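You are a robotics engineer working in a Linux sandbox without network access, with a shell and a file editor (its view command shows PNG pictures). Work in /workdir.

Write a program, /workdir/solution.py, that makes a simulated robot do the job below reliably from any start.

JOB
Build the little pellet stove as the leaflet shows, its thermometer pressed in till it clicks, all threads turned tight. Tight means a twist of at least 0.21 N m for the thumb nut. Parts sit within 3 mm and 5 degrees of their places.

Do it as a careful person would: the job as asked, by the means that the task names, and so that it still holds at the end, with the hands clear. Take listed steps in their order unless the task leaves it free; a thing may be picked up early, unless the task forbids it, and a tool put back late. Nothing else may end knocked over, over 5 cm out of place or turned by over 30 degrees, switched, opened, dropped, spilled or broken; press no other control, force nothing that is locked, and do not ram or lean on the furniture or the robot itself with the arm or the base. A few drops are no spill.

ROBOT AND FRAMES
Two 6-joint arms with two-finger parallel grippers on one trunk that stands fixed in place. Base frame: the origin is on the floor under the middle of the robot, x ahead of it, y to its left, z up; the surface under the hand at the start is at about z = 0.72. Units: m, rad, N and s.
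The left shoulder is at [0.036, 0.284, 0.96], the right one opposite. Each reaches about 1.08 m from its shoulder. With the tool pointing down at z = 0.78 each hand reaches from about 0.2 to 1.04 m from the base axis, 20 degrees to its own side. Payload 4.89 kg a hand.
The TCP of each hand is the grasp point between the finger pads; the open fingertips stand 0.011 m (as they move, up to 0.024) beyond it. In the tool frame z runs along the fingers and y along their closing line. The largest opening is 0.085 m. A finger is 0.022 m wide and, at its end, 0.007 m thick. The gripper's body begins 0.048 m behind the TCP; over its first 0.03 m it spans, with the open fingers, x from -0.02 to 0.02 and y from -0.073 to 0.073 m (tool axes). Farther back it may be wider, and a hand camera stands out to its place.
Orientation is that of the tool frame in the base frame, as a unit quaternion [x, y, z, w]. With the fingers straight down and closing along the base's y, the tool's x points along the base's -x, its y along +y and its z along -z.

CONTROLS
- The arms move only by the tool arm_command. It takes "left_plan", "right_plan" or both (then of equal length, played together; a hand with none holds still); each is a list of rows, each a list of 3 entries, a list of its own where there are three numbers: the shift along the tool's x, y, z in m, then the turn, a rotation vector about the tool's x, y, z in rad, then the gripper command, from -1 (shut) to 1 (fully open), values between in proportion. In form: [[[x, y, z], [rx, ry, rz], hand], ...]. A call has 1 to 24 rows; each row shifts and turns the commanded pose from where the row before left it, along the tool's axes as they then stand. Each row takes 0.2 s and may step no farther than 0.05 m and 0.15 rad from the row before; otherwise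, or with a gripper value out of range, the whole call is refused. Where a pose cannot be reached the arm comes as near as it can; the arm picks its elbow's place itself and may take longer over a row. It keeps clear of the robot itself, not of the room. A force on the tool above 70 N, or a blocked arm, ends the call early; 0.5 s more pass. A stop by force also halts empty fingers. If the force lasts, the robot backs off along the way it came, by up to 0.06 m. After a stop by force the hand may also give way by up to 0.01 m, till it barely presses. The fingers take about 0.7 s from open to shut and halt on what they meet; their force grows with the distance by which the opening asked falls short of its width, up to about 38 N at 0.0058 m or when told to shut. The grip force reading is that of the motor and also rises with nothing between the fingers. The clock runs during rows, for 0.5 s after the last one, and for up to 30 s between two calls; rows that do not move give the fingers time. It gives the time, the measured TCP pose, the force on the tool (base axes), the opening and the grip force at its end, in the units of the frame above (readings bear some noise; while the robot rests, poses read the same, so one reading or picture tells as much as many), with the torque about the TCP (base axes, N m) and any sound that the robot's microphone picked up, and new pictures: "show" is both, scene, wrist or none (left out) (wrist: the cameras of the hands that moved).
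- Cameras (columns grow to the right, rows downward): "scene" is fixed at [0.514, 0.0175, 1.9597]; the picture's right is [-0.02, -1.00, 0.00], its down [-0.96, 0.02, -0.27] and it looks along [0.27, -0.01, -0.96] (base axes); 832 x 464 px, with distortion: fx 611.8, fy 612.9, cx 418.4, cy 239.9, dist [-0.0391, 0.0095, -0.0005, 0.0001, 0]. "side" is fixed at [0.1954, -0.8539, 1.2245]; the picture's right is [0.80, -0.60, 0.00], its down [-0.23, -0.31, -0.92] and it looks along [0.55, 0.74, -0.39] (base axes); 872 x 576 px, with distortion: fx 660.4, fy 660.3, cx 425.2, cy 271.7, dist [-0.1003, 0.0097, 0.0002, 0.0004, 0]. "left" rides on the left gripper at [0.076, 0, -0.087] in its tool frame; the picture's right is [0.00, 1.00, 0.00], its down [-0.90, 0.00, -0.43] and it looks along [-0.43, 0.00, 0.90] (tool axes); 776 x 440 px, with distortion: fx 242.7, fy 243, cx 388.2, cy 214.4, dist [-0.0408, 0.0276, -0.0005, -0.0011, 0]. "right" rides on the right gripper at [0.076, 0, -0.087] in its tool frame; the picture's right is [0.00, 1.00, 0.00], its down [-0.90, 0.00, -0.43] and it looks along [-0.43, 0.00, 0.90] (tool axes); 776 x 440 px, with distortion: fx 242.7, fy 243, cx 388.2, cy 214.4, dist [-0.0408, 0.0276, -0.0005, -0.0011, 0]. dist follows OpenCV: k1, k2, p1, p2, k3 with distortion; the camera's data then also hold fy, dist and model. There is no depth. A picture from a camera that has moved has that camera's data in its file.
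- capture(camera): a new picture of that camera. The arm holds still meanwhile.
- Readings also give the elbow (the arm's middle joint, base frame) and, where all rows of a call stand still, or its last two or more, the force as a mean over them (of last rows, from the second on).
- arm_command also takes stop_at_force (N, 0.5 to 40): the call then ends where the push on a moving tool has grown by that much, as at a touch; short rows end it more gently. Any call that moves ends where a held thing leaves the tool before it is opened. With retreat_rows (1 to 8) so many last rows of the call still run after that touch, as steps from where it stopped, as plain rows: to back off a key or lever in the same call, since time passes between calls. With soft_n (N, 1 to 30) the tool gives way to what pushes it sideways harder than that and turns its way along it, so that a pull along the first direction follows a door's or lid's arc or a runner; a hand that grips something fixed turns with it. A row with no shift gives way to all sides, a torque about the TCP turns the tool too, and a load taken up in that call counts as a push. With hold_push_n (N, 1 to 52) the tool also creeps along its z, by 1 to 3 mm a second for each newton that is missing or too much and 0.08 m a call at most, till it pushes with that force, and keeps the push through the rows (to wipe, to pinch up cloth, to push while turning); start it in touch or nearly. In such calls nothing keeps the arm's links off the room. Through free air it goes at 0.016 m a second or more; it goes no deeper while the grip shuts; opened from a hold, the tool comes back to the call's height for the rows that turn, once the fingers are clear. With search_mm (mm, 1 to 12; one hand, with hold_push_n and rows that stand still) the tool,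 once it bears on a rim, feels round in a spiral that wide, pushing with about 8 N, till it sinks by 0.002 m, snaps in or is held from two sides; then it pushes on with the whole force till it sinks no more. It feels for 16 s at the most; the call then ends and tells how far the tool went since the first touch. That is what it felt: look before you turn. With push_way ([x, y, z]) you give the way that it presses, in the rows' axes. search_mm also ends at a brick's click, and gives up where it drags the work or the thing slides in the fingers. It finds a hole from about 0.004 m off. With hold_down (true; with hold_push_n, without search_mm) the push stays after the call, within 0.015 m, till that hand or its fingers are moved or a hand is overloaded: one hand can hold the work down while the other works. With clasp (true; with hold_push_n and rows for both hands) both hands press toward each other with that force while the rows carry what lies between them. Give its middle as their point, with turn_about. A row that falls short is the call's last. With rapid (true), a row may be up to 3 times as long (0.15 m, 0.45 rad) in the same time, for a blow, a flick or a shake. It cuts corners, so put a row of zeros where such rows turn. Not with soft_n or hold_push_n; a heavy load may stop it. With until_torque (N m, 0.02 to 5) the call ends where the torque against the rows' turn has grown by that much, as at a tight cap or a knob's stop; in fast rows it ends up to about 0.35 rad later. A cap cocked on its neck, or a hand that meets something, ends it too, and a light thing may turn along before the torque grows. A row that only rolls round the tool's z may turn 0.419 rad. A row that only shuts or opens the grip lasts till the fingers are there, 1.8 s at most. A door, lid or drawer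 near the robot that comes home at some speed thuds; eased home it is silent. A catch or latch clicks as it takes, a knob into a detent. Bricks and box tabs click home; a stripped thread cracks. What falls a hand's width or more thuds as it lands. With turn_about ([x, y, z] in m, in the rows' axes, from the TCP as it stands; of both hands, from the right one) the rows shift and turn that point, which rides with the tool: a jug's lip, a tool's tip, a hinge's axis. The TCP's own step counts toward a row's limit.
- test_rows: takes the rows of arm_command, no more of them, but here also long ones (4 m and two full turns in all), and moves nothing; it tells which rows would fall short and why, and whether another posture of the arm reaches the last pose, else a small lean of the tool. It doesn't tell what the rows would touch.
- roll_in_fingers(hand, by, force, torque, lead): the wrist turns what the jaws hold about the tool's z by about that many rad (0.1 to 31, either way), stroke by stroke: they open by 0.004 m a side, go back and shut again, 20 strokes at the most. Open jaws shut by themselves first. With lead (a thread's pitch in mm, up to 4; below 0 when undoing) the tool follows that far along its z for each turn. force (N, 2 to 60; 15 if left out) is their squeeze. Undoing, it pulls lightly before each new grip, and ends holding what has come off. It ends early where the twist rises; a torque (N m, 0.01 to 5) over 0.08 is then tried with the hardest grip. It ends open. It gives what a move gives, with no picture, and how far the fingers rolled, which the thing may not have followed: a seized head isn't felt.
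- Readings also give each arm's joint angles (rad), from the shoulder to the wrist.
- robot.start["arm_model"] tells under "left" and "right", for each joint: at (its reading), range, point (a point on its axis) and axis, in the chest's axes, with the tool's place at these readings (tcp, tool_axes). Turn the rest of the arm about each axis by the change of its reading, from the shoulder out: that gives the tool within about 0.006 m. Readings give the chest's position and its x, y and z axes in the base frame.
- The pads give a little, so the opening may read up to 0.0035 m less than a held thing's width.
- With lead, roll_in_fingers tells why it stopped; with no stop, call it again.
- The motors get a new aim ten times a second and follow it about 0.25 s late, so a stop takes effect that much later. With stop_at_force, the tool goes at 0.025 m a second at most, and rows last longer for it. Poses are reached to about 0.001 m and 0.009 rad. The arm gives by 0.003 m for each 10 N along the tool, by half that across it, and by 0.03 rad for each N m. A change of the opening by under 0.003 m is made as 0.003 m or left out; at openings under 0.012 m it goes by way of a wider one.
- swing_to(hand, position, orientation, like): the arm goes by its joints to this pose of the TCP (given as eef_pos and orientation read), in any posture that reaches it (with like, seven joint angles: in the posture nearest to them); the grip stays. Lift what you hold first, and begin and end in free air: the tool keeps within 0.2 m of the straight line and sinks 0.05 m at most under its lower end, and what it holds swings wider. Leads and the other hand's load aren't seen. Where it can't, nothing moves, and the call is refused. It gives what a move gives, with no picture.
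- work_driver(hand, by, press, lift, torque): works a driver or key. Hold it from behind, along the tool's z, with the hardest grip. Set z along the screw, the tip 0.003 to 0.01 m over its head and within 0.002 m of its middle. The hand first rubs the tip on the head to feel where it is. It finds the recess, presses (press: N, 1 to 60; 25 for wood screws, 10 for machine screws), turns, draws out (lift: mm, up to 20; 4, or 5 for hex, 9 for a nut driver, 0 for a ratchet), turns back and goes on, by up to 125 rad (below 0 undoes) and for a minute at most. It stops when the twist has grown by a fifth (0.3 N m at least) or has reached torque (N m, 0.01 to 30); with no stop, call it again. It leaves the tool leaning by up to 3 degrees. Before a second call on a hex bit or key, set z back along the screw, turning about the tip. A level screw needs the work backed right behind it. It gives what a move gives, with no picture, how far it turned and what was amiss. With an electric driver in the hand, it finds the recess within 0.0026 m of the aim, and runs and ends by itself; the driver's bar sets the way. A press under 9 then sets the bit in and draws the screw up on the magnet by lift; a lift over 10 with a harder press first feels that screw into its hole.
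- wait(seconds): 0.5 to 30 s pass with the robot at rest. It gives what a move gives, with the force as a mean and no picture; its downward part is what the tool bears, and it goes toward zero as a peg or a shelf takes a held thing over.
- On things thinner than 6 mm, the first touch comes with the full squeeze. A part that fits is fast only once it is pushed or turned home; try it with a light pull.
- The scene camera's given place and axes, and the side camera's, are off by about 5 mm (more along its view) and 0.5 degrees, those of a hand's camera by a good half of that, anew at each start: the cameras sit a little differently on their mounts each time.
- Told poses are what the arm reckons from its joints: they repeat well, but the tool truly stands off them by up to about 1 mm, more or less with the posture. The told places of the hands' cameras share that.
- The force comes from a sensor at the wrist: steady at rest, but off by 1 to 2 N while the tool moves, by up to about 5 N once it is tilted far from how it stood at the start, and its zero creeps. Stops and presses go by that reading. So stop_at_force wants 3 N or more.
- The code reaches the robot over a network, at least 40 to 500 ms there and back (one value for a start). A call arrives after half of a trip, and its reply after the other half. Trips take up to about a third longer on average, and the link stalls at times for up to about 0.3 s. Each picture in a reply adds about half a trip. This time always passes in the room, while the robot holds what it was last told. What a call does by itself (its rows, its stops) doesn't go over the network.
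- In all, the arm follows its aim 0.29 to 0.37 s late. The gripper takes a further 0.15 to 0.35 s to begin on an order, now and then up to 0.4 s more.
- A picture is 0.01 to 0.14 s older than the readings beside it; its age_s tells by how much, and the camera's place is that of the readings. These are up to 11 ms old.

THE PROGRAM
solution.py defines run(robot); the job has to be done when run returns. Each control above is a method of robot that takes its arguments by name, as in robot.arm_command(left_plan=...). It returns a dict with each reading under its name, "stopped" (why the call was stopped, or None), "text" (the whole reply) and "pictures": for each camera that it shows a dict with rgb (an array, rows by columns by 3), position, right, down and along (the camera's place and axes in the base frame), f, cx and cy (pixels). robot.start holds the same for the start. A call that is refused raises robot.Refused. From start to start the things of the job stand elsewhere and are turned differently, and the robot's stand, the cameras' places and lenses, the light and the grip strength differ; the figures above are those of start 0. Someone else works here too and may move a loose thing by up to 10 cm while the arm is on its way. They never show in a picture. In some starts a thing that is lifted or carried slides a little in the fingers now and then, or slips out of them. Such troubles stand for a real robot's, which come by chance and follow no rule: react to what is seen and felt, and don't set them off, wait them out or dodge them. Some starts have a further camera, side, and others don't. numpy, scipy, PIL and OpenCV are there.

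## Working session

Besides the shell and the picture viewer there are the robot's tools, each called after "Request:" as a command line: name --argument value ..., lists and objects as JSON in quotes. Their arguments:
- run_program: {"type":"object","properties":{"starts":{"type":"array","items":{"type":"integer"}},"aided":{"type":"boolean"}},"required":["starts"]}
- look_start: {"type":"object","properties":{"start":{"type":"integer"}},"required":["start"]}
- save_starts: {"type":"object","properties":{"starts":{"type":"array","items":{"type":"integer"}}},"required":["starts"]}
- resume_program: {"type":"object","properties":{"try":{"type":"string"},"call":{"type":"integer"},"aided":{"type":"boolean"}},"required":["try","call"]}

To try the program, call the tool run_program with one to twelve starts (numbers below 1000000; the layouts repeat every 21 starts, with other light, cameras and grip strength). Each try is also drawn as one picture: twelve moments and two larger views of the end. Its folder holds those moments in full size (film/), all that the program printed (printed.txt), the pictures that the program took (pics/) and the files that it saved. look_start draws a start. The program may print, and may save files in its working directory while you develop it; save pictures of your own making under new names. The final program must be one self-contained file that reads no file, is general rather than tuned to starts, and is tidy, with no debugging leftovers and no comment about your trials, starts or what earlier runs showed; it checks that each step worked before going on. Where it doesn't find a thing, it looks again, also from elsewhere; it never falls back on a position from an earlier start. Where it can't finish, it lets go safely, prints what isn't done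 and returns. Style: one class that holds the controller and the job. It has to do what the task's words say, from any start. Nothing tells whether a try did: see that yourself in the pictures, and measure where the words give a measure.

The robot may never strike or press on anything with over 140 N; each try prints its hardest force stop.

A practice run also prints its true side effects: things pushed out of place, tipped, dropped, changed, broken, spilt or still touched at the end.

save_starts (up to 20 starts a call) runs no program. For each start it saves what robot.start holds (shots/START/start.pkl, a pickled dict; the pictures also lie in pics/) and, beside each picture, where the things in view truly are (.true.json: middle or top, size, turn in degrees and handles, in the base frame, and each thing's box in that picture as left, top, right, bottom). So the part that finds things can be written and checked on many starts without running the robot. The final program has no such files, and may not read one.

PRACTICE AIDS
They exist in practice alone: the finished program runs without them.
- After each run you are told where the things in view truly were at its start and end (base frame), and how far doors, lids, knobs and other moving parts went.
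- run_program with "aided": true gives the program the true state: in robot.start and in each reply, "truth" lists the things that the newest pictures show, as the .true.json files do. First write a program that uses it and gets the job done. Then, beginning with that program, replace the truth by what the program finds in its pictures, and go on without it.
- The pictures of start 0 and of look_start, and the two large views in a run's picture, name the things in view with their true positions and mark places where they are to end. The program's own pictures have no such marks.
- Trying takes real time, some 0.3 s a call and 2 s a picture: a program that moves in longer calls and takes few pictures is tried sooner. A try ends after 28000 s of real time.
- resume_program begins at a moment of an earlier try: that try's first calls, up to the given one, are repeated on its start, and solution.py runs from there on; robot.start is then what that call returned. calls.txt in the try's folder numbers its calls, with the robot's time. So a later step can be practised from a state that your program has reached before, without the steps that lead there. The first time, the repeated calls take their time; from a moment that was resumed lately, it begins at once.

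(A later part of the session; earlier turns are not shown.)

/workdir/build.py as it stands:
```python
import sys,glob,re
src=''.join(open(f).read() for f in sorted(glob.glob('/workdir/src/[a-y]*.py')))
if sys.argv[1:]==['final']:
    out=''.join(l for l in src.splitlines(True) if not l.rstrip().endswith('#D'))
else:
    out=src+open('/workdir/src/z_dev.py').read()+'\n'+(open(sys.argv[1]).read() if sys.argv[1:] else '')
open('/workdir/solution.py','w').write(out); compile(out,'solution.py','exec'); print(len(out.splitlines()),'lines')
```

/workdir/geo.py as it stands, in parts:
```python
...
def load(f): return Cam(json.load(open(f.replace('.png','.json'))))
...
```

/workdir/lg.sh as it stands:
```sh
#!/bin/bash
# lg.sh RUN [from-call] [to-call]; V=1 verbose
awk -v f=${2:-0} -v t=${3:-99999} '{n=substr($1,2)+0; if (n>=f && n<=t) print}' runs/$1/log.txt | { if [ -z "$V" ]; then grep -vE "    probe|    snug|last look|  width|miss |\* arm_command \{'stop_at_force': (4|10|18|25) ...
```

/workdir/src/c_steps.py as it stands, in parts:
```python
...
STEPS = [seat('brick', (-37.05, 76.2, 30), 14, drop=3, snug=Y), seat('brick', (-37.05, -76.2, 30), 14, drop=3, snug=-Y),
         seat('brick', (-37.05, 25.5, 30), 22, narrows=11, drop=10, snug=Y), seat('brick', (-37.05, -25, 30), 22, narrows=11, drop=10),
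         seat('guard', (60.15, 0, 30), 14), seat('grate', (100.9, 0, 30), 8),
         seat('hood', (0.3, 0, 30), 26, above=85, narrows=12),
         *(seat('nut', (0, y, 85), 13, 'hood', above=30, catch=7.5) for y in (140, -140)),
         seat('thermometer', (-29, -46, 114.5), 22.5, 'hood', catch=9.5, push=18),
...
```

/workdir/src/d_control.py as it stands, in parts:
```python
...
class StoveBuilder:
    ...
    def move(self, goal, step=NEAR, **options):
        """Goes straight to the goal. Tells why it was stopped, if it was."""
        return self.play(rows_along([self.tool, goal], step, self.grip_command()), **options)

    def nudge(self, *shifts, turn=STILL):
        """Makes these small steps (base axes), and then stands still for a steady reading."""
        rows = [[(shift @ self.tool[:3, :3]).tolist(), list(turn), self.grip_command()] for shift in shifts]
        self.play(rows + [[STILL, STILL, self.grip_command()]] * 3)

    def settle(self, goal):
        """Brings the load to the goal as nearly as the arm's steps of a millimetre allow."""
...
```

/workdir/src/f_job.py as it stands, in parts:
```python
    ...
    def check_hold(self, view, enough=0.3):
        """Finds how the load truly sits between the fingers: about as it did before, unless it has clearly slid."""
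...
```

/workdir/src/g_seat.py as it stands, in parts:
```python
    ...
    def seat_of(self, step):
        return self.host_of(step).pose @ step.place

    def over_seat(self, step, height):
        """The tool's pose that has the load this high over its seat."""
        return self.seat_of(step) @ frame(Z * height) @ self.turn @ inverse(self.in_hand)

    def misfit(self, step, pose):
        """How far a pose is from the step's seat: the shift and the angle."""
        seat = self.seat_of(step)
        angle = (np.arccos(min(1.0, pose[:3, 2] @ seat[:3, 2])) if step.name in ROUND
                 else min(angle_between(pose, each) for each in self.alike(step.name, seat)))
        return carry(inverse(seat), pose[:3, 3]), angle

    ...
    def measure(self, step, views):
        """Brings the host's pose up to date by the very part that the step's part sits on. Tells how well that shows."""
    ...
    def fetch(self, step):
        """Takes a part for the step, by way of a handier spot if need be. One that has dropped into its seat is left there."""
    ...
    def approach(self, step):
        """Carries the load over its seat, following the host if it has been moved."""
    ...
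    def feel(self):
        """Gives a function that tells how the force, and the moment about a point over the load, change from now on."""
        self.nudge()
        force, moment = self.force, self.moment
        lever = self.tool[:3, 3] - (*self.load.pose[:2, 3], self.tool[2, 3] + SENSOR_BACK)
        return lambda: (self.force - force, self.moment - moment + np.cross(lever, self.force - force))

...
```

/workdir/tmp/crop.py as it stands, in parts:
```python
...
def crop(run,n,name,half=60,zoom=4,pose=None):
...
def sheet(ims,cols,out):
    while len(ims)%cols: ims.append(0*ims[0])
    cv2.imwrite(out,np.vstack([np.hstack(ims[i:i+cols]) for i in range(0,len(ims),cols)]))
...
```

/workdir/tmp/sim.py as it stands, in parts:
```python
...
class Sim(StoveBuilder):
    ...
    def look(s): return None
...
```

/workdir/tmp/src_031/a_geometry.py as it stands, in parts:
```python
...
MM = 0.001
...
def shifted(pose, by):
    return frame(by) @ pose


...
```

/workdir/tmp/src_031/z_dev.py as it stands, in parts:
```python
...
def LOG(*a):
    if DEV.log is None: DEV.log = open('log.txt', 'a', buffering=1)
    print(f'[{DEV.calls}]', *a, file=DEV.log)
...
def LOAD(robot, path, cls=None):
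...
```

```bash
cd /workdir && sed -n 1,64p src/b_models.py; for d in runs/03[23]_start*; do r=$(basename $d); n=$(grep "checkpoint step 12" $d/log.txt | cut -d[ -f2 | cut -d] -f1); m=$(grep "checkpoint step 13" $d/log.txt | cut -d[ -f2 | cut -d] -f1); [ -n "$m" ] && { echo == $r; V=1 ./lg.sh $r $n $m | grep -E "take|miss|lowered|searched|before rel|seat chim" | cut -c1-120; }; done
```

```text
# ---------------------------------------------------------------- the parts

IRON, BLACK, STEEL, RED, WOOD, CLAY, BRASS, GREEN, WHITE, SHEET, DARK_WOOD, SHADOW = range(12)
TONES = np.array([-0.7, -1.8, np.nan, np.nan, np.nan, 0.7, np.nan, np.nan, 0.8, np.nan, np.nan, np.nan])
# For each paint its redness, blueness and brightness against the table's (as logarithms), then their spreads.
COLOURS = np.array([(0.0, 0.01, -0.6, 0.08, 0.06, 0.25), (0.2, 0.0, -1.2, 0.4, 0.15, 0.5),
                    (-0.04, 0.02, -0.05, 0.08, 0.06, 0.3), (0.63, -0.08, -0.25, 0.2, 0.1, 0.3),
                    (0.19, -0.27, -0.1, 0.08, 0.09, 0.22), (0.12, -0.27, 0.35, 0.07, 0.07, 0.2),
                    (0.18, -0.7, -0.15, 0.09, 0.2, 0.3), (-0.28, -0.12, -0.3, 0.16, 0.08, 0.3),
                    (0.02, -0.05, 0.47, 0.07, 0.07, 0.17), (0.07, -0.09, -0.2, 0.09, 0.1, 0.25),
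                    (0.25, -0.32, -0.55, 0.12, 0.14, 0.35), (-0.16, -0.05, -0.75, 0.13, 0.07, 0.35)])
FAINT = 0.025


def mirrored(make):
    """The solids that make gives for the left side (1) and for the right side (-1)."""
    return make(1) + make(-1)


BASE = [box((-147, 142.5), (-115, 115), (19, 30), IRON), box((58.1, 62.2), (-91, 91), (30, 30.2), BLACK),
        box((62.2, 66), (-95, 95), (30, 44), IRON), *fence((-128.2, 54.1), (-102, 102), (30, 44), 4, IRON),
        *fence((71.3, 130.5), (-66.6, 66.6), (30, 38), 3, IRON),
        *mirrored(lambda s: [box((58.1, 62.2), (s * 91, s * 95), (30, 44), IRON),
                             box((-17.6, 17.6), (s * 115, s * 152), (19, 28.5), IRON),
                             tube(8, (28.5, 79), IRON, at=(0, s * 140)), tube(4, (79, 98), STEEL, at=(0, s * 140)),
                             box((-146.4, -143.5), (s * 82, s * 113), (30, 55.6), IRON),
                             box((-139, -135.8), (s * 82, s * 113), (30, 55.6), IRON),
                             box((-143.5, -139), (s * 109.5, s * 113), (30, 55.6), IRON)])]
HOOD = [prism([(-110.5, 0), (110.5, 0), (110.5, 55), (70, 100), (-70, 100), (-110.5, 55)], 0, -134, 141, RED),
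        box((-23, 47), (-8.7, 8.7), (116, 131.5), WOOD), tube(22, (100, 100.2), BLACK, at=(101, 0)),
        tube(28, (100, 114.5), STEEL, 24, (-91, 0)), tube(8, (100, 107), STEEL, 3, (-29, -46)),
        *mirrored(lambda s: [box((-14, 14), (s * 110.5, s * 152.5), (50, 55), RED),
                             tube(4.7, (55, 55.2), STEEL, at=(0, s * 140))])]
GRATE = [box((-25.2, 25.2), (-62.1, 62.1), (0, 3.8), IRON), *fence((-25.2, 25.2), (-62.1, 62.1), (0, 35.4), 2.5, IRON),
         *(box((-18, 18), (y - 3, y + 3), (3.8, 3.9), BLACK) for y in np.linspace(-50, 50, 8))]
RACK = [box((-45, 45), (-70, 70), (0, 6), DARK_WOOD),
        *mirrored(lambda s: [box((s * a, s * b), (-70, 70), (6, 24), DARK_WOOD) for a, b in ((20, 29), (33, 42))])]


def guard(x=0, z=0):
    return [box((x - 1.5, x + 1.5), (-90, 90), (z, z + 52), SHEET)]


def front(x=0, z=0):
    outline = np.add([(-108, 0), (108, 0), (108, 55), (68, 100), (-68, 100), (-108, 55)], (0, z))
    return [prism(outline, 0, x - 1.5, x + 1.5, SHEET), box((x - 17, x - 1.5), (-24.5, 24.5), (z + 74, z + 94), WOOD)]


SHAPES = {name: model(solids, spacing) for name, solids, spacing in (
    ('base', BASE, 5), ('hood', HOOD, 4), ('rack', RACK, 4), ('full rack', RACK + guard(-34, 6) + front(26, 6), 4),
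    ('stand', [box((-20, 20), (-20, 20), (0, 6), WOOD), tube(9, (6, 32), WOOD, 3.3)], 3),
    ('brick', [box((-90, 90), (-25, 25), (0, 22), CLAY)], 4),
    ('guard', guard(), 3), ('front', front(), 3),
    ('grate', GRATE, 4),
    ('nut', [tube(8, (0, 4), BRASS, 4.5), tube(14, (4, 15), BRASS, 4.5)], 2),
    ('thermometer', [tube(2.5, (0, 25), STEEL), tube(17, (25, 36.8), STEEL), tube(15.4, (36.8, 37), WHITE),
                     tube(1.4, (37, 37.2), BLACK)], 2),
    ('hopper', [tube(21.2, (0, 12), STEEL, 18), tube(27.9, (12, 15), STEEL, 24.8), tube(27.9, (15, 57.3), GREEN, 24.8),
                tube(24.8, (12, 15), SHADOW, 18), tube(24.8, (15, 57.2), SHADOW, 24.75)], 3),
    ('lid', [tube(24, (0, 8), STEEL), tube(27.8, (8, 10.8), STEEL), tube(9.4, (10.8, 26), WOOD)], 3),
    ('chimney', [tube(23, (0, 100), STEEL, 20)], 3),
    ('cowl', [tube(18.4, (0, 11.7), IRON), tube(24, (11.7, 14.7), IRON), tube(23.9, (14.7, 14.9), BLACK),
              tube(27, (25.1, 34), IRON)], 3))}
ROUND = 'nut', 'thermometer', 'hopper', 'lid', 'chimney', 'cowl'
== 032_start34
[542] take chimney left lean 0 skew 0 width 0.046 open 0.076
[554]     miss (0.2 0.6 0.2 | -0.00 -0.34 -0.07)
[555]   lowered F [ 0.7 -0.4  0. ] M [-0.01 -0.04 -0.01] [ 0.658  0.077 14.803]
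[556]   searched F [ 0.2 -0.2  1.4] [ -2.207   0.717 -24.76 ]
[557]   before release [ -2.021   0.724 -24.765] 1.3
[562]   seat chimney 0.87 0.91 [ 0.967 -0.576 -0.158] 0.4 err [-0.2 -1.1 -0.2] yaw 43.0
[562] take cowl left lean 23 skew 0 width 0.054 open 0.084
== 032_start35
[646] take chimney left lean 0 skew 0 width 0.046 open 0.076
[660]     miss (-0.3 -0.1 -0.0 | -0.28 0.02 0.14)
[661]   lowered F [ 1.2  1.2 -2.5] M [-0.07 -0.17  0.04] [ 0.889 -0.18  13.661]
[662]   searched F [-0.1  0.8  2.1] [  0.821   0.05  -25.54 ]
[663]   before release [  0.53   -0.064 -25.439] 0.5
[668]   seat chimney 0.92 0.95 [ 1.015  0.424 -0.517] 0.4 err [ 1.   0.4 -0.5] yaw 47.0
[668] take cowl left lean 0 skew 0 width 0.054 open 0.084
== 032_start61
[572] take chimney left lean 0 skew 0 width 0.046 open 0.076
[586]     miss (-0.3 0.3 -0.6 | 0.09 -0.30 0.13)
[587]   lowered F [ 1.  -0.5  1. ] M [-0.01 -0.01 -0.02] [-0.071  0.294 12.844]
[588]   searched F [0.  0.  2.6] [ 0.767 -0.505 -8.058]
[589]   before release [ 4.074 -0.737 -1.654] 1.1
[594]   seat chimney 0.93 0.94 [ 0.391 -0.335 -0.329] 0.7 err [-1.  -0.4 -0.3] yaw -26.0
[594] take cowl left lean 0 skew 0 width 0.054 open 0.084
== 033_start210
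[574] take chimney left lean 0 skew 0 width 0.046 open 0.076
[587]     miss (0.5 -0.3 -0.4 | 0.08 0.22 0.26)
[588]   lowered F [ 0.5 -0.6  0.9] M [0.06 0.1  0.01] [ 0.668 -0.283 13.473]
[589]   searched F [2.1 0.4 2.1] [  0.101  -0.295 -25.622]
[590]   before release [  0.19   -0.317 -25.624] 0.6
[595]   seat chimney 0.74 0.82 [0.564 1.064 0.172] 1.2 err [0.7 0.7 0.2] yaw -92.0
[595] take cowl left lean 15 skew 0 width 0.054 open 0.084
== 033_start211
[715] take chimney left lean 0 skew 0 width 0.046 open 0.076
[728]     miss (0.2 0.5 0.4 | -0.20 0.10 0.19)
[729]   lowered F [ 1.  -1.  -1.4] M [-0.06 -0.18 -0.01] [ 1.206  0.11  13.147]
[730]   searched F [-0.5 -0.2  0.3] [ 0.555  0.447 -0.748]
[731]   before release [ 4.786  0.449 -1.138] 0.9
[737]     miss (0.3 1.0 -0.3 | 0.17 0.37 0.08)
[738]   lowered F [ 0.2 -0.7 -1.2] M [ 0.05 -0.18  0.03] [ 0.981  0.201 13.03 ]
[739]   searched F [-4.1 -1.  -0.4] [ 0.124  0.534 -1.061]
[740]   before release [ 3.155  0.386 -0.909] 0.6
[745]   seat chimney 0.98 0.98 [ 0.797  0.013 -0.209] 0.3 err [-0.8 -0.8 -0.2] yaw 173.0
[745] take cowl left lean 0 skew 0 width 0.054 open 0.084
== 033_start213
[601] take chimney left lean 8 skew 0 width 0.046 open 0.076
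[613]     miss (0.6 0.1 -0.1 | -0.03 -0.19 -0.03)
[614]   lowered F [0.9 0.6 1.4] M [-0.07 -0.06 -0.01] [ 1.532 -0.12  13.284]
[615]   searched F [0.9 0.  1.5] [-0.845  0.672 -0.62 ]
[616]   before release [ 3.62  -0.286 -1.083] 0.8
[621]   seat chimney 0.95 0.92 [0.576 1.218 0.233] 0.6 err [-0.4  1.3  0.2] yaw 126.0
[621] take cowl left lean 8 skew 0 width 0.054 open 0.084
== 033_start215
[556] take chimney left lean 0 skew 0 width 0.046 open 0.076
[570]     miss (0.2 -0.6 0.0 | -0.22 0.16 0.01)
[571]   lowered F [ 1.   0.3 -0.1] M [-0.07  0.02  0.01] [ 1.166 -0.236 13.839]
[572]   searched F [-0.1 -0.1 -0.5] [ 1.183  0.302 -1.155]
[573]   before release [ 4.801  0.467 -0.977] 0.9
[577]     miss (-0.5 0.1 0.1 | -0.17 0.01 -0.07)
[578]   lowered F [ 0.1  0.  -0.8] M [-0.01 -0.01 -0.02] [-0.119  0.4   14.372]
[579]   searched F [ 2.   0.5 -0.1] [-0.63   0.074 -0.703]
[580]   before release [5.104 0.214 0.698] 5.2
[584]     miss (-0.3 -0.3 0.1 | -0.11 0.31 0.03)
[585]   lowered F [0.  0.2 0. ] M [ 0.01 -0.04  0.  ] [ 0.831  0.218 14.284]
[586]   searched F [-0.1  0.2  0.3] [ 1.691  0.354 -1.999]
[587]   before release [ 3.572  0.36  -0.533] 0.6
[592]   seat chimney 0.78 0.94 [0.967 0.273 0.341] 0.6 err [0.5 0.1 0.3] yaw -164.0
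[592] take cowl left lean 0 skew 0 width 0.054 open 0.084
== 033_start216
[894] take chimney left lean 0 skew 0 width 0.046 open 0.076
[906]     miss (0.1 0.3 -0.0 | -0.02 -0.02 -0.23)
[907]   lowered F [ 1.7  0.3 -1.9] M [-0.07  0.18 -0.02] [ 0.272  0.347 13.681]
[908]   searched F [ 1.3  1.  -0.3] [  0.174  -0.031 -25.415]
[909]   before release [  0.174  -0.031 -25.415] 0.3
[914]   seat chimney 0.84 0.89 [ 1.325  2.016 -0.289] 1.1 err [-0.4  1.7 -0.3] yaw -43.0
[914] take cowl left lean 8 skew 0 width 0.054 open 0.084
== 033_start217
[570] take chimney left lean 0 skew 0 width 0.046 open 0.076
[584]     miss (-0.1 -0.3 -0.2 | 0.20 -0.34 0.05)
[585]   lowered F [ 1.   1.8 -2. ] M [-0.25 -0.19  0.02] [ 1.333 -0.436 12.684]
[586]   searched F [ 1.1 -2.2  7.7] [-0.257 -0.452  6.583]
[587]   lowered F [ 2.8 -0.3 21. ] M [-0.32 -0.05  0.05] [ 1.948 -1.05  -2.109]
[588]   before release [ 2.047 -1.151 -2.309] 1.2
[593]   seat chimney 0.83 0.92 [0.561 0.422 0.263] 0.3 err [-0.7  1.   0.3] yaw 37.0
[593] take cowl left lean 15 skew 0 width 0.054 open 0.084
== 033_start218
[916] take chimney left lean 0 skew 0 width 0.046 open 0.076
[930]     miss (-0.3 0.6 0.3 | -0.08 0.13 0.04)
[931]   lowered F [ 0.9  0.9 -0.4] M [-0.15  0.13  0.04] [ 0.054  0.459 13.703]
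[932]   searched F [-0.2  1.5  0.3] [ -0.262  -0.825 -24.887]
[933]   before release [ -0.164  -0.805 -24.887] 0.7
[938]   seat chimney 0.75 0.83 [ 2.101 -1.629 -0.296] 0.5 err [ 1.5  0.3 -0.3] yaw -25.0
[938] take cowl left lean 23 skew 0 width 0.054 open 0.084
== 033_start219
[851] take chimney left lean 38 skew 0 width 0.046 open 0.076
[855] take chimney left lean 38 skew 0 width 0.046 open 0.076
[874] take chimney left lean 23 skew 0 width 0.046 open 0.076
[888]     miss (0.4 0.1 0.1 | 0.12 -0.00 0.17)
[889]   lowered F [-0.1 -2.4  2.1] M [ 0.31 -0.01  0.15] [ 0.951 -0.473 13.927]
[890]   searched F [-0.7 -1.2  3.8] [ 2.176  0.255 -0.873]
[891]   before release [ 1.425  0.288 -0.61 ] 0.9
[896]   seat chimney 0.81 0.79 [ 0.946 -0.149  0.726] 0.3 err [ 0.2 -0.5  0.7] yaw 54.0
[896] take cowl left lean 8 skew 0 width 0.054 open 0.084
== 033_start229
[593] take chimney left lean 0 skew 0 width 0.046 open 0.076
[605]     miss (-0.4 0.3 0.2 | -0.11 -0.10 -0.06)
[606]   lowered F [-0.1 -0.1  1.2] M [-0.02 -0.04 -0.03] [ 0.623  0.499 13.786]
[607]   searched F [-0.1 -0.2  1.8] [ -0.897   0.542 -25.98 ]
[608]   before release [ -0.884   0.442 -25.98 ] 1.5
[613]   seat chimney 0.9 0.95 [ 1.358  0.875 -0.278] 0.5 err [ 0.9  1.1 -0.3] yaw -26.0
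[613] take cowl left lean 0 skew 0 width 0.054 open 0.084
```

```bash
cd /workdir && ls runs/033_start212/snaps | grep png | awk -F. '$1>598 && $1<630' | tr '\n' ' '; ls runs/033_start214/snaps | grep png | awk -F. '$1>774 && $1<800' | tr '\n' ' '; cat tmp/crop.py; grep -h -A12 "^\[605\]" runs/033_start212/log.txt | head -3 | cut -c1-900; grep -h "search_mm" runs/033_start2*/log.txt | cut -c1-20,130-700 | head -30; sed -n 605p runs/033_start212/calls.txt | cut -c1-400
```

```text
0599.png 0601.png 0606.png 0609.png 0616.png 0619.png 0623.png 0626.png 0628.png 0775.png 0777.png 0783.png 0787.png 0792.png 0795.png 0797.png exec(open('/workdir/tmp/off.py').read())
def crop(run,n,name,half=60,zoom=4,pose=None):
    b,v=snap(run,n); c=[t for t in DEV.truth if NAMES.get(t['name'])==name]
    cam=camera_pose(v)
    if pose is None:
        t=min(c,key=lambda t:size(t['centre']-cam[:3,3])); ctr=np.array([t['centre']]); print(n,t['centre'],t['tilt'],t['yaw'])
    else: ctr=middle_of(SHAPES[name],pose)[None]
    px=project(v,carry(inverse(cam),ctr))[0]
    im=cv2.warpAffine(v.image-12,np.array([[zoom,0,zoom*(half-px[0])],[0,zoom,zoom*(half-px[1])]]),(2*half*zoom,)*2,flags=cv2.INTER_CUBIC).clip(0,255).astype('u1')[...,::-1].copy()
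    if pose is not None:
        e=visible_edges(v,SHAPES[name],pose); p,_=edge_pixels(e,pose)
        for q in (p-px+half)*zoom: cv2.circle(im,tuple(int(round(x)) for x in q),1,(0,0,255),-1)
    return im
def sheet(ims,cols,out):
    while len(ims)%cols: ims.append(0*ims[0])
    cv2.imwrite(out,np.vstack([np.hstack(ims[i:i+cols]) for i in range(0,len(ims),cols)]))
if __name__=='__main__' and len(sys.argv)>2:
    sheet([crop(sys.argv[1],int(n),sys.argv[2],45,4) for n in sys.argv[3:]],4,'/workdir/tmp/a.png')
[605]    * arm_command {'hold_push_n': 25, 'push_way': [-0.0008460084600840403, -0.005940059400594088, 0.9999819998199982], 'search_mm': 3} stopped in row 2 (left hand): it sank and bears again, or is held from two sides; the commanded pose is now the measured one ["left joints allow a turn about the tool's z of: [2.967, -2.967]", 'the left tool went since the first touch: [0.001, 0.0008, -0.0143]', 'stopped in row 2 (left hand): it sank and bears again, or is held from two sides; the commanded pose is now the measured one']
[605]   searched F [ 0.7 -0.9  0.6] [ 1.93   0.792 -3.044]
[606]   hold 0.62 (-0.6 0.3 -0.5 | 0.01 0.04 -0.00) 0.94 (-1.2 0.3 -1.2 | 0.01 -1.37 -0.00) F [ 1.4 -1.  -0.6]
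[357]    * arm_commah_mm': 3} stopped in row 2 (left hand): it sank and bears again, or is held from two sides; the commanded pose is now the measured one ["left joints allow a turn about the tool's z of: [2.793, -3.142]", 'the left tool went since the first touch: [0.0008, -0.0018, -0.0054]', 'stopped in row 2 (left hand): it sank and bears again, or is held from two sides; the commanded pose is now the measured one']
[589]    * arm_commah_mm': 3} stopped in row 2 (left hand): it sank and bears again, or is held from two sides; the commanded pose is now the measured one ["left joints allow a turn about the tool's z of: [3.142, -2.967]", 'the left tool went since the first touch: [0.0003, 0.0001, -0.0385]', 'stopped in row 2 (left hand): it sank and bears again, or is held from two sides; the commanded pose is now the measured one']
[542]    * arm_comma_mm': 3} stopped in row 2 (left hand): it sank and bears again, or is held from two sides; the commanded pose is now the measured one ["left joints allow a turn about the tool's z of: [5.585, -0.524]", 'the left tool went since the first touch: [0.0008, -0.0002, -0.0148]', 'heard: snap', 'stopped in row 2 (left hand): it sank and bears again, or is held from two sides; the commanded pose is now the measured one']
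[687]    * arm_commamm': 3} stopped in row 2 (left hand): it sank and bears again, or is held from two sides; the commanded pose is now the measured one ["left joints allow a turn about the tool's z of: [2.967, -2.967]", 'the left tool went since the first touch: [-0.0001, -0.0011, 0.0]', 'stopped in row 2 (left hand): it sank and bears again, or is held from two sides; the commanded pose is now the measured one']
[730]    * arm_commah_mm': 3} stopped in row 2 (left hand): it sank and bears again, or is held from two sides; the commanded pose is now the measured one ["left joints allow a turn about the tool's z of: [2.967, -2.967]", 'the left tool went since the first touch: [0.0011, -0.0001, -0.0139]', 'stopped in row 2 (left hand): it sank and bears again, or is held from two sides; the commanded pose is now the measured one']
[739]    * arm_commah_mm': 3} stopped in row 2 (left hand): it sank and bears again, or is held from two sides; the commanded pose is now the measured one ["left joints allow a turn about the tool's z of: [2.967, -2.967]", 'the left tool went since the first touch: [0.0017, -0.0001, -0.0134]', 'stopped in row 2 (left hand): it sank and bears again, or is held from two sides; the commanded pose is now the measured one']
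[448]    * arm_comma_mm': 3} stopped in row 2 (left hand): it sank and bears again, or is held from two sides; the commanded pose is now the measured one ["left joints allow a turn about the tool's z of: [3.142, -2.967]", 'the left tool went since the first touch: [0.0002, -0.0001, -0.0002]', 'stopped in row 2 (left hand): it sank and bears again, or is held from two sides; the commanded pose is now the measured one']
[563]    * arm_comma_mm': 3} stopped in row 2 (left hand): it sank and bears again, or is held from two sides; the commanded pose is now the measured one ["left joints allow a turn about the tool's z of: [5.585, -0.349]", 'the left tool went since the first touch: [-0.0024, 0.0003, -0.012]', 'stopped in row 2 (left hand): it sank and bears again, or is held from two sides; the commanded pose is now the measured one']
[605]    * arm_commach_mm': 3} stopped in row 2 (left hand): it sank and bears again, or is held from two sides; the commanded pose is now the measured one ["left joints allow a turn about the tool's z of: [2.967, -2.967]", 'the left tool went since the first touch: [0.001, 0.0008, -0.0143]', 'stopped in row 2 (left hand): it sank and bears again, or is held from two sides; the commanded pose is now the measured one']
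[425]    * arm_commah_mm': 3} stopped in row 2 (right hand): it sank and bears again, or is held from two sides; the commanded pose is now the measured one ["right joints allow a turn about the tool's z of: [2.967, -2.967]", 'the right tool went since the first touch: [0.0002, -0.0012, 0.0]', 'stopped in row 2 (right hand): it sank and bears again, or is held from two sides; the commanded pose is now the measured one']
[481]    * arm_comma_mm': 3} stopped in row 2 (right hand): it sank and bears again, or is held from two sides; the commanded pose is now the measured one ["right joints allow a turn about the tool's z of: [2.967, -2.967]", 'the right tool went since the first touch: [0.0, 0.0002, -0.0075]', 'stopped in row 2 (right hand): it sank and bears again, or is held from two sides; the commanded pose is now the measured one']
[615]    * arm_comma_mm': 3} stopped in row 2 (left hand): it sank and bears again, or is held from two sides; the commanded pose is now the measured one ["left joints allow a turn about the tool's z of: [3.142, -2.967]", 'the left tool went since the first touch: [0.0013, -0.0004, -0.0142]', 'stopped in row 2 (left hand): it sank and bears again, or is held from two sides; the commanded pose is now the measured one']
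[534]    * arm_commaped in row 2 (left hand): it sank and bears again, or is held from two sides; the commanded pose is now the measured one ["left joints allow a turn about the tool's z of: [2.793, -3.142]", 'the left tool went since the first touch: [0.0003, -0.0002, -0.0004]', 'stopped in row 2 (left hand): it sank and bears again, or is held from two sides; the commanded pose is now the measured one']
[605]    * arm_comma_mm': 3} stopped in row 2 (left hand): it sank and bears again, or is held from two sides; the commanded pose is now the measured one ["left joints allow a turn about the tool's z of: [5.411, -0.524]", 'the left tool went since the first touch: [0.0004, -0.0011, -0.0087]', 'stopped in row 2 (left hand): it sank and bears again, or is held from two sides; the commanded pose is now the measured one']
[352]    * arm_commah_mm': 3} stopped in row 2 (left hand): it sank and bears again, or is held from two sides; the commanded pose is now the measured one ["left joints allow a turn about the tool's z of: [2.967, -3.142]", 'the left tool went since the first touch: [0.0021, 0.0001, -0.0053]', 'stopped in row 2 (left hand): it sank and bears again, or is held from two sides; the commanded pose is now the measured one']
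[530]    * arm_comma_mm': 3} stopped in row 2 (left hand): it sank and bears again, or is held from two sides; the commanded pose is now the measured one ["left joints allow a turn about the tool's z of: [3.142, -2.967]", 'the left tool went since the first touch: [0.0021, 0.0006, -0.0118]', 'stopped in row 2 (left hand): it sank and bears again, or is held from two sides; the commanded pose is now the measured one']
[572]    * arm_commah_mm': 3} stopped in row 2 (left hand): it sank and bears again, or is held from two sides; the commanded pose is now the measured one ["left joints allow a turn about the tool's z of: [3.142, -2.793]", 'the left tool went since the first touch: [0.0014, 0.0002, -0.015]', 'stopped in row 2 (left hand): it sank and bears again, or is held from two sides; the commanded pose is now the measured one']
[579]    * arm_commah_mm': 3} stopped in row 2 (left hand): it sank and bears again, or is held from two sides; the commanded pose is now the measured one ["left joints allow a turn about the tool's z of: [3.142, -2.793]", 'the left tool went since the first touch: [-0.0023, -0.0007, -0.0151]', 'stopped in row 2 (left hand): it sank and bears again, or is held from two sides; the commanded pose is now the measured one']
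[586]    * arm_commam': 3} stopped in row 2 (left hand): it sank and bears again, or is held from two sides; the commanded pose is now the measured one ["left joints allow a turn about the tool's z of: [3.142, -2.793]", 'the left tool went since the first touch: [0.0022, 0.0, -0.015]', 'stopped in row 2 (left hand): it sank and bears again, or is held from two sides; the commanded pose is now the measured one']
[908]    * arm_commaed in row 2 (left hand): it sank and bears again, or is held from two sides; the commanded pose is now the measured one ["left joints allow a turn about the tool's z of: [3.142, -2.793]", 'the left tool went since the first touch: [0.0004, -0.0002, -0.0391]', 'stopped in row 2 (left hand): it sank and bears again, or is held from two sides; the commanded pose is now the measured one']
[325]    * arm_comma_mm': 3} stopped in row 2 (left hand): it sank and bears again, or is held from two sides; the commanded pose is now the measured one ["left joints allow a turn about the tool's z of: [2.967, -2.967]", 'the left tool went since the first touch: [-0.0004, -0.0007, -0.0043]', 'stopped in row 2 (left hand): it sank and bears again, or is held from two sides; the commanded pose is now the measured one']
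[541]    * arm_commamm': 3} stopped in row 2 (right hand): it sank and bears again, or is held from two sides; the commanded pose is now the measured one ["right joints allow a turn about the tool's z of: [3.316, -2.793]", 'the right tool went since the first touch: [0.0016, -0.0001, -0.0109]', 'stopped in row 2 (right hand): it sank and bears again, or is held from two sides; the commanded pose is now the measured one']
[727]    * arm_comma_mm': 3} stopped in row 2 (left hand): it sank and bears again, or is held from two sides; the commanded pose is now the measured one ["left joints allow a turn about the tool's z of: [3.142, -2.967]", 'the left tool went since the first touch: [0.0018, -0.0009, -0.0054]', 'stopped in row 2 (left hand): it sank and bears again, or is held from two sides; the commanded pose is now the measured one']
[771]    * arm_commah_mm': 3} stopped in row 2 (right hand): it sank and bears again, or is held from two sides; the commanded pose is now the measured one ["right joints allow a turn about the tool's z of: [2.967, -2.967]", 'the right tool went since the first touch: [0.0005, -0.0031, -0.0054]', 'stopped in row 2 (right hand): it sank and bears again, or is held from two sides; the commanded pose is now the measured one']
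[890]    * arm_commamm': 3} stopped in row 2 (left hand): it sank and bears again, or is held from two sides; the commanded pose is now the measured one ["left joints allow a turn about the tool's z of: [2.967, -2.967]", 'the left tool went since the first touch: [0.0007, 0.0006, -0.0021]', 'stopped in row 2 (left hand): it sank and bears again, or is held from two sides; the commanded pose is now the measured one']
[932]    * arm_commach_mm': 3} stopped in row 2 (left hand): it sank and bears again, or is held from two sides; the commanded pose is now the measured one ["left joints allow a turn about the tool's z of: [2.967, -2.967]", 'the left tool went since the first touch: [0.0005, -0.0016, -0.0385]', 'stopped in row 2 (left hand): it sank and bears again, or is held from two sides; the commanded pose is now the measured one']
[653]    * arm_commach_mm': 3} stopped in row 2 (left hand): it sank and bears again, or is held from two sides; the commanded pose is now the measured one ["left joints allow a turn about the tool's z of: [3.142, -2.967]", 'the left tool went since the first touch: [-0.0024, -0.0008, -0.0053]', 'stopped in row 2 (left hand): it sank and bears again, or is held from two sides; the commanded pose is now the measured one']
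[890]    * arm_comma3} stopped in row 2 (left hand): it sank and bears again, or is held from two sides; the commanded pose is now the measured one ["left joints allow a turn about the tool's z of: [2.967, -3.142]", 'the left tool went since the first touch: [0.0016, 0.0001, -0.015]', 'stopped in row 2 (left hand): it sank and bears again, or is held from two sides; the commanded pose is now the measured one']
[491]    * arm_commach_mm': 3} stopped in row 2 (left hand): it sank and bears again, or is held from two sides; the commanded pose is now the measured one ["left joints allow a turn about the tool's z of: [5.76, -0.349]", 'the left tool went since the first touch: [0.0002, -0.0002, -0.0089]', 'stopped in row 2 (left hand): it sank and bears again, or is held from two sides; the commanded pose is now the measured one']
[607]    * arm_commach_mm': 3} stopped in row 2 (left hand): it sank and bears again, or is held from two sides; the commanded pose is now the measured one ["left joints allow a turn about the tool's z of: [2.967, -2.967]", 'the left tool went since the first touch: [0.0012, -0.0008, -0.0397]', 'stopped in row 2 (left hand): it sank and bears again, or is held from two sides; the commanded pose is now the measured one']
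605 1562.1 s arm_command
```

```bash
cd /workdir && cat > tmp/z3.py <<'EOF'
def run(robot):
    b = LOAD(robot, '/workdir/runs/033_start210/state_574.pkl')
    step = STEPS[len(b.done)]
    b.fetch(step); b.approach(step)
    b.move(b.over_seat(step, step.depth + 0.008), 0.005, stop_at_force=6)
    view = b.look(); b.check_hold(view); b.measure(step, [view])
    R = b.seat_of(step)[:3, :3]
    for off in [(0, 0), (1, 0), (2, 0), (-1, 0), (1, 1), (1, -1), (3, 0), (1, 2), (1, -2)]:
        b.settle(shifted(b.over_seat(step, step.depth + 0.004) @ b.in_hand, R @ (off[0] * MM, off[1] * MM, 0)))
        change = b.feel()
        LOG('OFFSET', off)
        for k in range(22):
            b.nudge(-Z * MM)
            f, m = change()
            LOG('   ', b.misfit(step, b.load.pose)[0] * 1e3, f, np.cross(Z, m))
            if f[2] > 6: break
        b.move(b.over_seat(step, step.depth + 0.004), 0.002)
        LOG('   up', b.force)
        b.check_hold(b.look())
EOF
python3 build.py tmp/z3.py; cat > tmp/t30.py <<'EOF'
exec(open('/workdir/tmp/crop.py').read().split("if __name__")[0])
ims=[cv2.imread(f'/workdir/runs/033_start212/snaps/{n:04d}.png')[60:400,220:560] for n in (601,606,609,616,619,623)]+[cv2.imread(f'/workdir/runs/033_start214/snaps/{n:04d}.png')[60:400,220:560] for n in (777,783,787,792,795,797)]
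sheet(ims,4,'/workdir/tmp/a.png')
EOF
./py tmp/t30.py
```

```text
2204 lines
```

View /workdir/tmp/a.png

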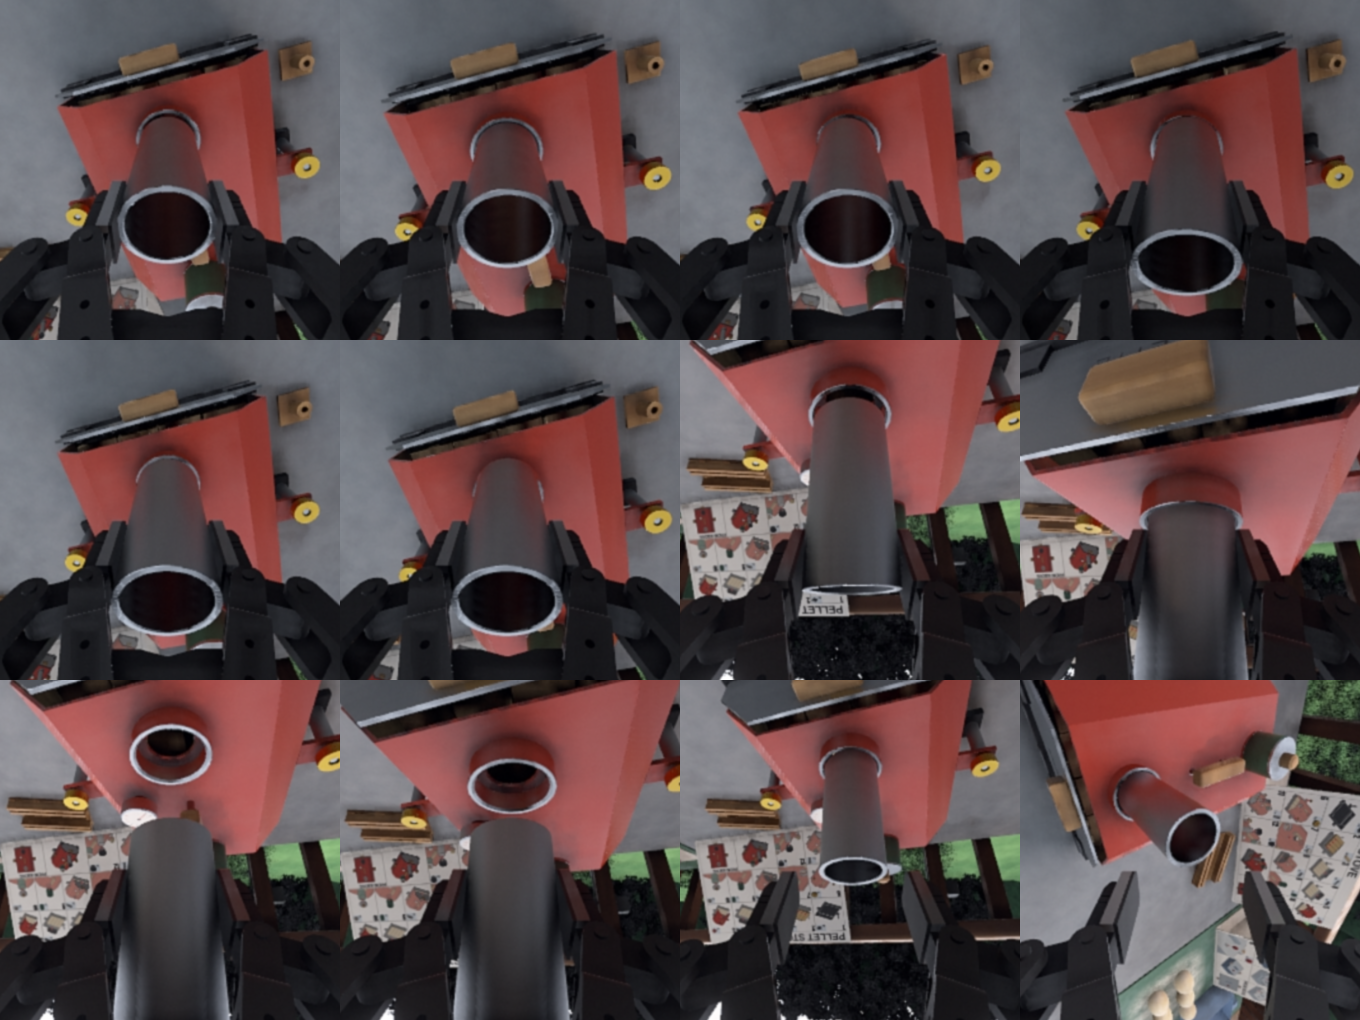

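Request:
resume_program --try "033_start210" --call 574 --aided true

```text
start 210: the program ran to its end; ended at 1733 s after 127 calls; force stops 0; side effects: ov pipe is still touched; picture: runs/034_start210/film.png
truly, at the start (base frame, m): fire brick middle [0.817, -0.173, 0.731], turned -90.0 degrees; fire brick middle [0.819, -0.257, 0.731], turned -96.0 degrees; fire brick middle [0.817, -0.333, 0.731], turned -90.0 degrees; fire brick middle [0.775, -0.4, 0.731], turned -91.0 degrees; flame guard middle [0.965, -0.328, 0.752], turned -98.0 degrees; stove front middle [1.017, -0.336, 0.775], turned -98.0 degrees; fire grate middle [0.871, -0.491, 0.738], turned 14.0 degrees; stove hood middle [1.024, 0.36, 0.786], turned -91.0 degrees; chimney pipe middle [0.774, 0.281, 0.77], turned -75.0 degrees; rain cowl middle [0.687, 0.485, 0.742], turned -160.0 degrees; pellet hopper middle [0.639, 0.254, 0.748], turned -155.0 degrees; hopper lid middle [0.595, 0.08, 0.734], turned -39.0 degrees; thumb nut middle [0.691, -0.022, 0.727], turned 91.0 degrees; thumb nut middle [0.817, 0.477, 0.727], turned -96.0 degrees; stove thermometer middle [0.603, 0.377, 0.738], turned 145.0 degrees; thermometer block middle [0.757, 0.2, 0.736], turned -90.0 degrees
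truly, at the end (base frame, m): fire brick middle [0.817, 0.109, 0.761], turned -90.0 degrees; fire brick middle [0.816, -0.045, 0.761], turned -90.0 degrees; fire brick middle [0.817, 0.007, 0.761], turned -91.0 degrees; fire brick middle [0.817, 0.059, 0.761], turned -90.0 degrees; flame guard middle [0.914, 0.032, 0.776], turned -90.0 degrees; stove front middle [0.703, 0.032, 0.8], turned -90.0 degrees; fire grate middle [0.955, 0.033, 0.768], turned 89.0 degrees; stove hood middle [0.857, 0.033, 0.816], turned -90.0 degrees; chimney pipe middle [0.762, 0.032, 0.916], turned -92.0 degrees; rain cowl middle [0.687, 0.485, 0.742], turned -160.0 degrees; pellet hopper middle [0.955, 0.033, 0.866], turned -21.0 degrees; hopper lid middle [0.956, 0.034, 0.902], turned -39.0 degrees; thumb nut middle [0.854, 0.172, 0.812], turned 97.0 degrees; thumb nut middle [0.853, -0.108, 0.812], turned 159.0 degrees; stove thermometer middle [0.825, -0.013, 0.853], turned -87.0 degrees; stove base middle [0.851, 0.032, 0.769], turned -90.0 degrees
```

```bash
cd /workdir && V=1 ./lg.sh 034_start210 580 | cut -c1-130
```

```text
[580]   width 0.0455 (-0.3 0.2 -0.8 | -0.23 -0.11 -0.25)
[583]   hold 0.81 (-0.1 0.2 -0.0 | 0.01 0.03 0.00) 0.79 (-0.0 0.2 -0.0 | 0.01 0.43 0.00) F [ 0.8  0.5 -0.8]
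[583]   parent hood 0.58 (-0.3 -0.6 0.0 | 0.07)
[585]   hold 0.84 (0.2 0.2 0.4 | 0.01 0.03 0.00) 0.85 (0.2 0.2 0.5 | 0.01 0.41 -0.00) F [0.5 0.4 0.6]
[585]   parent hood 0.62 (-0.4 0.0 0.0 | 0.03)
[588]     miss (-0.1 0.4 -0.0 | 0.32 0.10 0.25)
[589] OFFSET (0, 0)
[590]     [-0.006  0.284 17.392] [ 0.4  0.  -0.2] [ 0.016  0.    -0.   ]
[591]     [ 0.094  0.284 15.992] [-0.4 -0.4 -0.2] [ 0.004  0.004 -0.   ]
[592]     [ 0.094  0.284 15.692] [-0.7 -0.4 -0.2] [ 0.002  0.004 -0.   ]
[593]     [-0.006  0.184 14.492] [-0.5  0.2 -0.2] [ 0.02   0.008 -0.   ]
[594]     [-0.006  0.184 13.292] [0.6 0.  1.3] [ 0.054 -0.001  0.   ]
[595]     [-0.006  0.184 13.292] [0.4 0.1 3.7] [ 0.027 -0.01   0.   ]
[596]     [-0.106  0.184 13.192] [0.1 0.2 5.1] [-0.025  0.013  0.   ]
[597]     [-0.006  0.084 13.192] [0.  0.  7.2] [-0.058  0.032  0.   ]
[598]    up [ 0.9 -0.2 -0.1]
[599]   hold 0.76 (-0.2 0.1 -0.1 | 0.00 -0.01 0.00) 0.82 (0.5 0.2 -0.6 | 0.00 0.63 0.00) F [ 0.5  0.  -0.2]
[600]     miss (-0.2 -0.6 0.1 | -0.04 -0.01 -0.22)
[601] OFFSET (1, 0)
[602]     [ 0.533 -0.474 17.402] [0.1 0.2 0. ] [-0.006 -0.012  0.   ]
[603]     [ 0.533 -0.174 15.902] [-0.1 -0.7  0.4] [ 0.006  0.002 -0.   ]
[604]     [ 0.533 -0.074 15.602] [-0.2 -0.8  0.1] [ 0.002 -0.002  0.   ]
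[605]     [ 0.833 -0.474 14.502] [-0.1 -0.4 -0.3] [ 0.016 -0.006  0.   ]
[606]     [ 0.833 -0.474 14.502] [-0.2 -0.2  3.2] [ 0.004 -0.     0.   ]
[607]     [ 0.833 -0.474 14.502] [-0.2 -0.3  3.3] [ 0.014 -0.004  0.   ]
[608]     [ 0.722 -0.399 13.701] [-0.4 -0.5  5.6] [-0.033  0.066  0.   ]
[609]     [ 0.722 -0.399 13.601] [-0.7 -0.4  7.5] [-0.114  0.049  0.   ]
[610]    up [ 1.5 -0.7 -4.2]
[611]   hold 0.73 (-0.0 0.1 0.1 | -0.00 -0.05 0.00) 0.88 (-0.4 -0.0 0.5 | 0.01 -0.40 -0.00) F [ 0.3  0.1 -0.8]
[614]     miss (-0.4 0.7 0.2 | 0.13 -0.04 0.25)
[615] OFFSET (2, 0)
[616]     [ 1.766  0.593 17.386] [-0.5  0.3  0. ] [-0.     0.022  0.   ]
[617]     [ 1.866  0.792 16.186] [0.  0.6 0.1] [-0.01   0.004  0.   ]
[618]     [ 1.966  0.792 15.686] [0.1 0.4 0. ] [-0.006  0.006  0.   ]
[619]     [ 2.066  0.692 14.386] [-0.4  0.2  0.5] [ 0.004 -0.002  0.   ]
[620]     [ 1.966  0.692 13.486] [-0.3  0.1  1.3] [ 0.058  0.023 -0.   ]
[621]     [ 2.131  0.478 13.384] [-0.4  0.3  3.4] [-0.016  0.009  0.   ]
[622]     [ 2.031  0.478 13.284] [-0.8  0.2  5. ] [-0.042  0.034  0.   ]
[623]     [ 1.956  0.668 13.285] [-1.   0.2  7.2] [-0.09   0.022  0.   ]
[624]    up [1.5 0.2 0.2]
[625]   hold 0.75 (-0.2 -0.0 -0.0 | -0.00 -0.06 0.00) 0.76 (0.8 -0.0 -0.8 | 0.00 0.79 -0.00) F [1.6 0.2 0.3]
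[626]     miss (-0.2 0.3 -0.4 | 0.14 -0.21 -0.22)
[627] OFFSET (-1, 0)
[628]     [-1.418  0.382 16.825] [0.2 0.4 0.3] [-0.002 -0.004  0.   ]
[629]     [-1.418  0.482 16.425] [ 0.1  0.5 -0.1] [-0.006  0.     0.   ]
[630]     [-1.318  0.481 15.125] [0.3 0.  0.1] [-0.018 -0.     0.   ]
[631]     [-1.318  0.481 14.825] [ 0.6 -0.2  0.4] [ 0.024  0.002 -0.   ]
[632]     [-0.608  0.306 13.924] [ 1.6 -0.5  3.4] [ 0.303 -0.133  0.   ]
[633]     [-0.474  0.521 13.526] [1.  0.1 4.9] [ 0.158 -0.08   0.   ]
[634]     [-0.669  0.661 13.629] [3.3 0.7 5.5] [ 0.56  -0.006  0.   ]
[635]     [-0.674  0.421 13.526] [1.8 0.7 6.9] [ 0.13  -0.017  0.   ]
[636]    up [ 1.9  1.2 -4.2]
[637]   hold 0.86 (-0.1 0.0 -0.1 | -0.00 0.02 0.00) 0.81 (0.2 0.2 -0.7 | -0.00 0.03 0.00) F [ 1.1 -0.1 -0.5]
[639]     miss (-0.2 -0.2 -0.2 | 0.16 -0.31 -0.11)
[640] OFFSET (1, 1)
[641]     [ 0.642  0.877 16.774] [ 0.4 -0.2 -0.1] [-0.004  0.002  0.   ]
[642]     [ 0.742  0.877 16.374] [ 0.4 -0.2  0.1] [-0.024  0.002  0.   ]
[643]     [ 0.742  0.977 14.974] [ 0.6 -0.1  0. ] [-0.016  0.016  0.   ]
[644]     [ 0.842  0.977 13.774] [ 0.9 -0.3  0.3] [-0.014  0.018  0.   ]
[645]     [ 0.842  0.977 13.774] [ 0.8 -0.1  1.3] [-0.029  0.005  0.   ]
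[646]     [ 0.842  0.877 13.774] [ 1.2 -0.4  3.8] [-0.004 -0.009  0.   ]
[647]     [ 0.842  0.877 13.674] [ 0.9 -0.3  5.2] [-0.037  0.004  0.   ]
[648]     [ 0.842  0.877 13.174] [ 0.8 -0.3  5.9] [-0.062  0.003  0.   ]
[649]     [ 0.942  0.877 12.374] [ 0.4 -0.5  7.2] [-0.128  0.025  0.   ]
[650]    up [ 2.1  0.8 -4.5]
[651]   hold 0.76 (0.3 0.1 0.1 | -0.00 0.02 -0.00) 0.79 (0.9 0.1 -0.4 | 0.00 0.06 -0.00) F [ 1.7  0.3 -0.4]
[652]     miss (0.2 -0.4 -0.1 | -0.21 -0.11 0.14)
[653] OFFSET (1, -1)
[654]     [ 0.962 -1.441 17.079] [ 0.4 -0.4  0.2] [-0.004 -0.006  0.   ]
[655]     [ 0.962 -1.441 16.879] [ 0.3 -0.3  0.3] [ 0.002 -0.002  0.   ]
[656]     [ 1.062 -1.441 15.679] [ 0.7 -0.8  0.5] [-0.002 -0.002  0.   ]
[657]     [ 0.962 -1.241 14.479] [ 0.5 -0.4  1. ] [-0.03   0.054  0.   ]
[658]     [ 0.887 -0.851 14.08 ] [0.  0.4 3.2] [-0.119  0.205  0.   ]
[659]     [ 0.787 -0.751 13.98 ] [ 0.4 -0.3  3.8] [-0.043  0.126  0.   ]
[660]     [ 0.777 -0.775 13.779] [ 0.2 -0.3  6.1] [-0.041  0.095  0.   ]
[661]    up [1.  0.3 0.1]
[662]   hold 0.73 (0.2 -0.0 0.1 | 0.00 0.01 -0.00) 0.72 (0.9 0.1 -0.9 | 0.00 0.28 0.00) F [ 1.8  0.2 -0.2]
[665]     miss (0.0 -0.3 -0.8 | -0.01 0.16 -0.22)
[666] OFFSET (3, 0)
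[667]     [ 2.776 -0.25  17.202] [0.1 0.1 0. ] [ 0.004  0.004 -0.   ]
[668]     [ 3.066 -0.176 15.9  ] [ 0.1 -0.1  0.3] [-0.006 -0.004  0.   ]
[669]     [ 3.277 -0.097 15.101] [-1.6  0.3  1.7] [-0.313 -0.07   0.   ]
[670]     [ 2.977  0.003 14.801] [-1.2  0.9  3.2] [-0.246  0.043  0.   ]
[671]     [ 3.402 -0.107 14.704] [-1.3  1.3  4.2] [-0.309  0.108  0.   ]
[672]     [ 2.876 -0.197 13.801] [-1.3  0.6  4.5] [-0.239  0.02   0.   ]
[673]     [ 3.241 -0.312 13.799] [-2.7 -0.5  7.8] [-0.393 -0.137  0.   ]
[674]    up [ 1.2  0.  -0.6]
[675]   hold 0.82 (-0.5 0.0 -0.1 | -0.00 -0.05 0.00) 0.78 (0.5 0.0 -0.8 | 0.00 1.01 0.00) F [ 1.3  0.  -0.4]
[678]     miss (-0.9 -0.2 0.3 | 0.21 0.14 -0.11)
[679] OFFSET (1, 2)
[680]     [ 0.241  2.17  18.187] [ 0.  -0.3  0. ] [ 0.01  -0.002  0.   ]
[681]     [ 0.441  2.17  16.587] [ 0.2 -0.2  0.2] [-0.012 -0.008  0.   ]
[682]     [ 0.24   1.97  15.587] [ 0.4 -0.5 -0.1] [-0.004  0.     0.   ]
[683]     [ 0.34   1.97  15.087] [ 0.3 -0.3  0.2] [-0.008 -0.002  0.   ]
[684]     [ 0.605  1.855 14.185] [ 1.  -1.4  2. ] [ 0.07  -0.168  0.   ]
[685]     [ 0.805  1.554 13.885] [ 1.3 -1.8  3.3] [ 0.102 -0.246  0.   ]
[686]     [ 0.765  1.3   13.682] [-0.1 -2.3  5.2] [-0.124 -0.428  0.   ]
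[687]     [ 0.868  1.239 13.683] [ 2.2 -2.8  7.6] [ 0.299 -0.431  0.   ]
[688]    up [ 1.9  0.  -0.5]
[689]   hold 0.75 (-0.0 0.2 -0.0 | 0.00 -0.03 0.00) 0.80 (0.7 0.1 -0.6 | 0.00 0.50 -0.00) F [ 1.9 -0.1 -0.4]
[690]     miss (-0.4 0.3 0.3 | 0.21 0.11 0.01)
[691] OFFSET (1, -2)
[692]     [ 0.777 -1.456 17.492] [-0.4 -0.1  0.6] [ 0.014  0.005 -0.   ]
[693]     [ 0.777 -1.456 16.992] [-0.5  0.   0.6] [ 0.01  -0.001  0.   ]
[694]     [ 0.977 -1.357 15.792] [-0.1 -0.1  1.1] [ 0.006  0.005 -0.   ]
[695]     [ 0.977 -1.157 14.592] [-0.1  0.6  0.9] [ 0.006  0.013 -0.   ]
[696]     [ 0.977 -1.157 14.392] [-0.1  0.5  1. ] [ 0.006  0.029 -0.   ]
[697]     [ 1.267 -0.982 14.092] [0.  1.2 3.4] [ 0.06   0.183 -0.   ]
[698]     [ 1.242 -1.072 14.09 ] [0.  1.  5.7] [ 0.01   0.142 -0.   ]
[699]     [ 1.216 -1.061 13.988] [0.2 1.9 7.6] [ 0.028  0.386 -0.   ]
[700]    up [ 1.8  0.2 -3. ]
[701]   hold 0.72 (0.3 -0.2 -0.1 | 0.00 0.01 -0.00) 0.74 (0.9 -0.1 -0.9 | 0.00 -0.17 -0.00) F [1.4 0.5 0. ]
```

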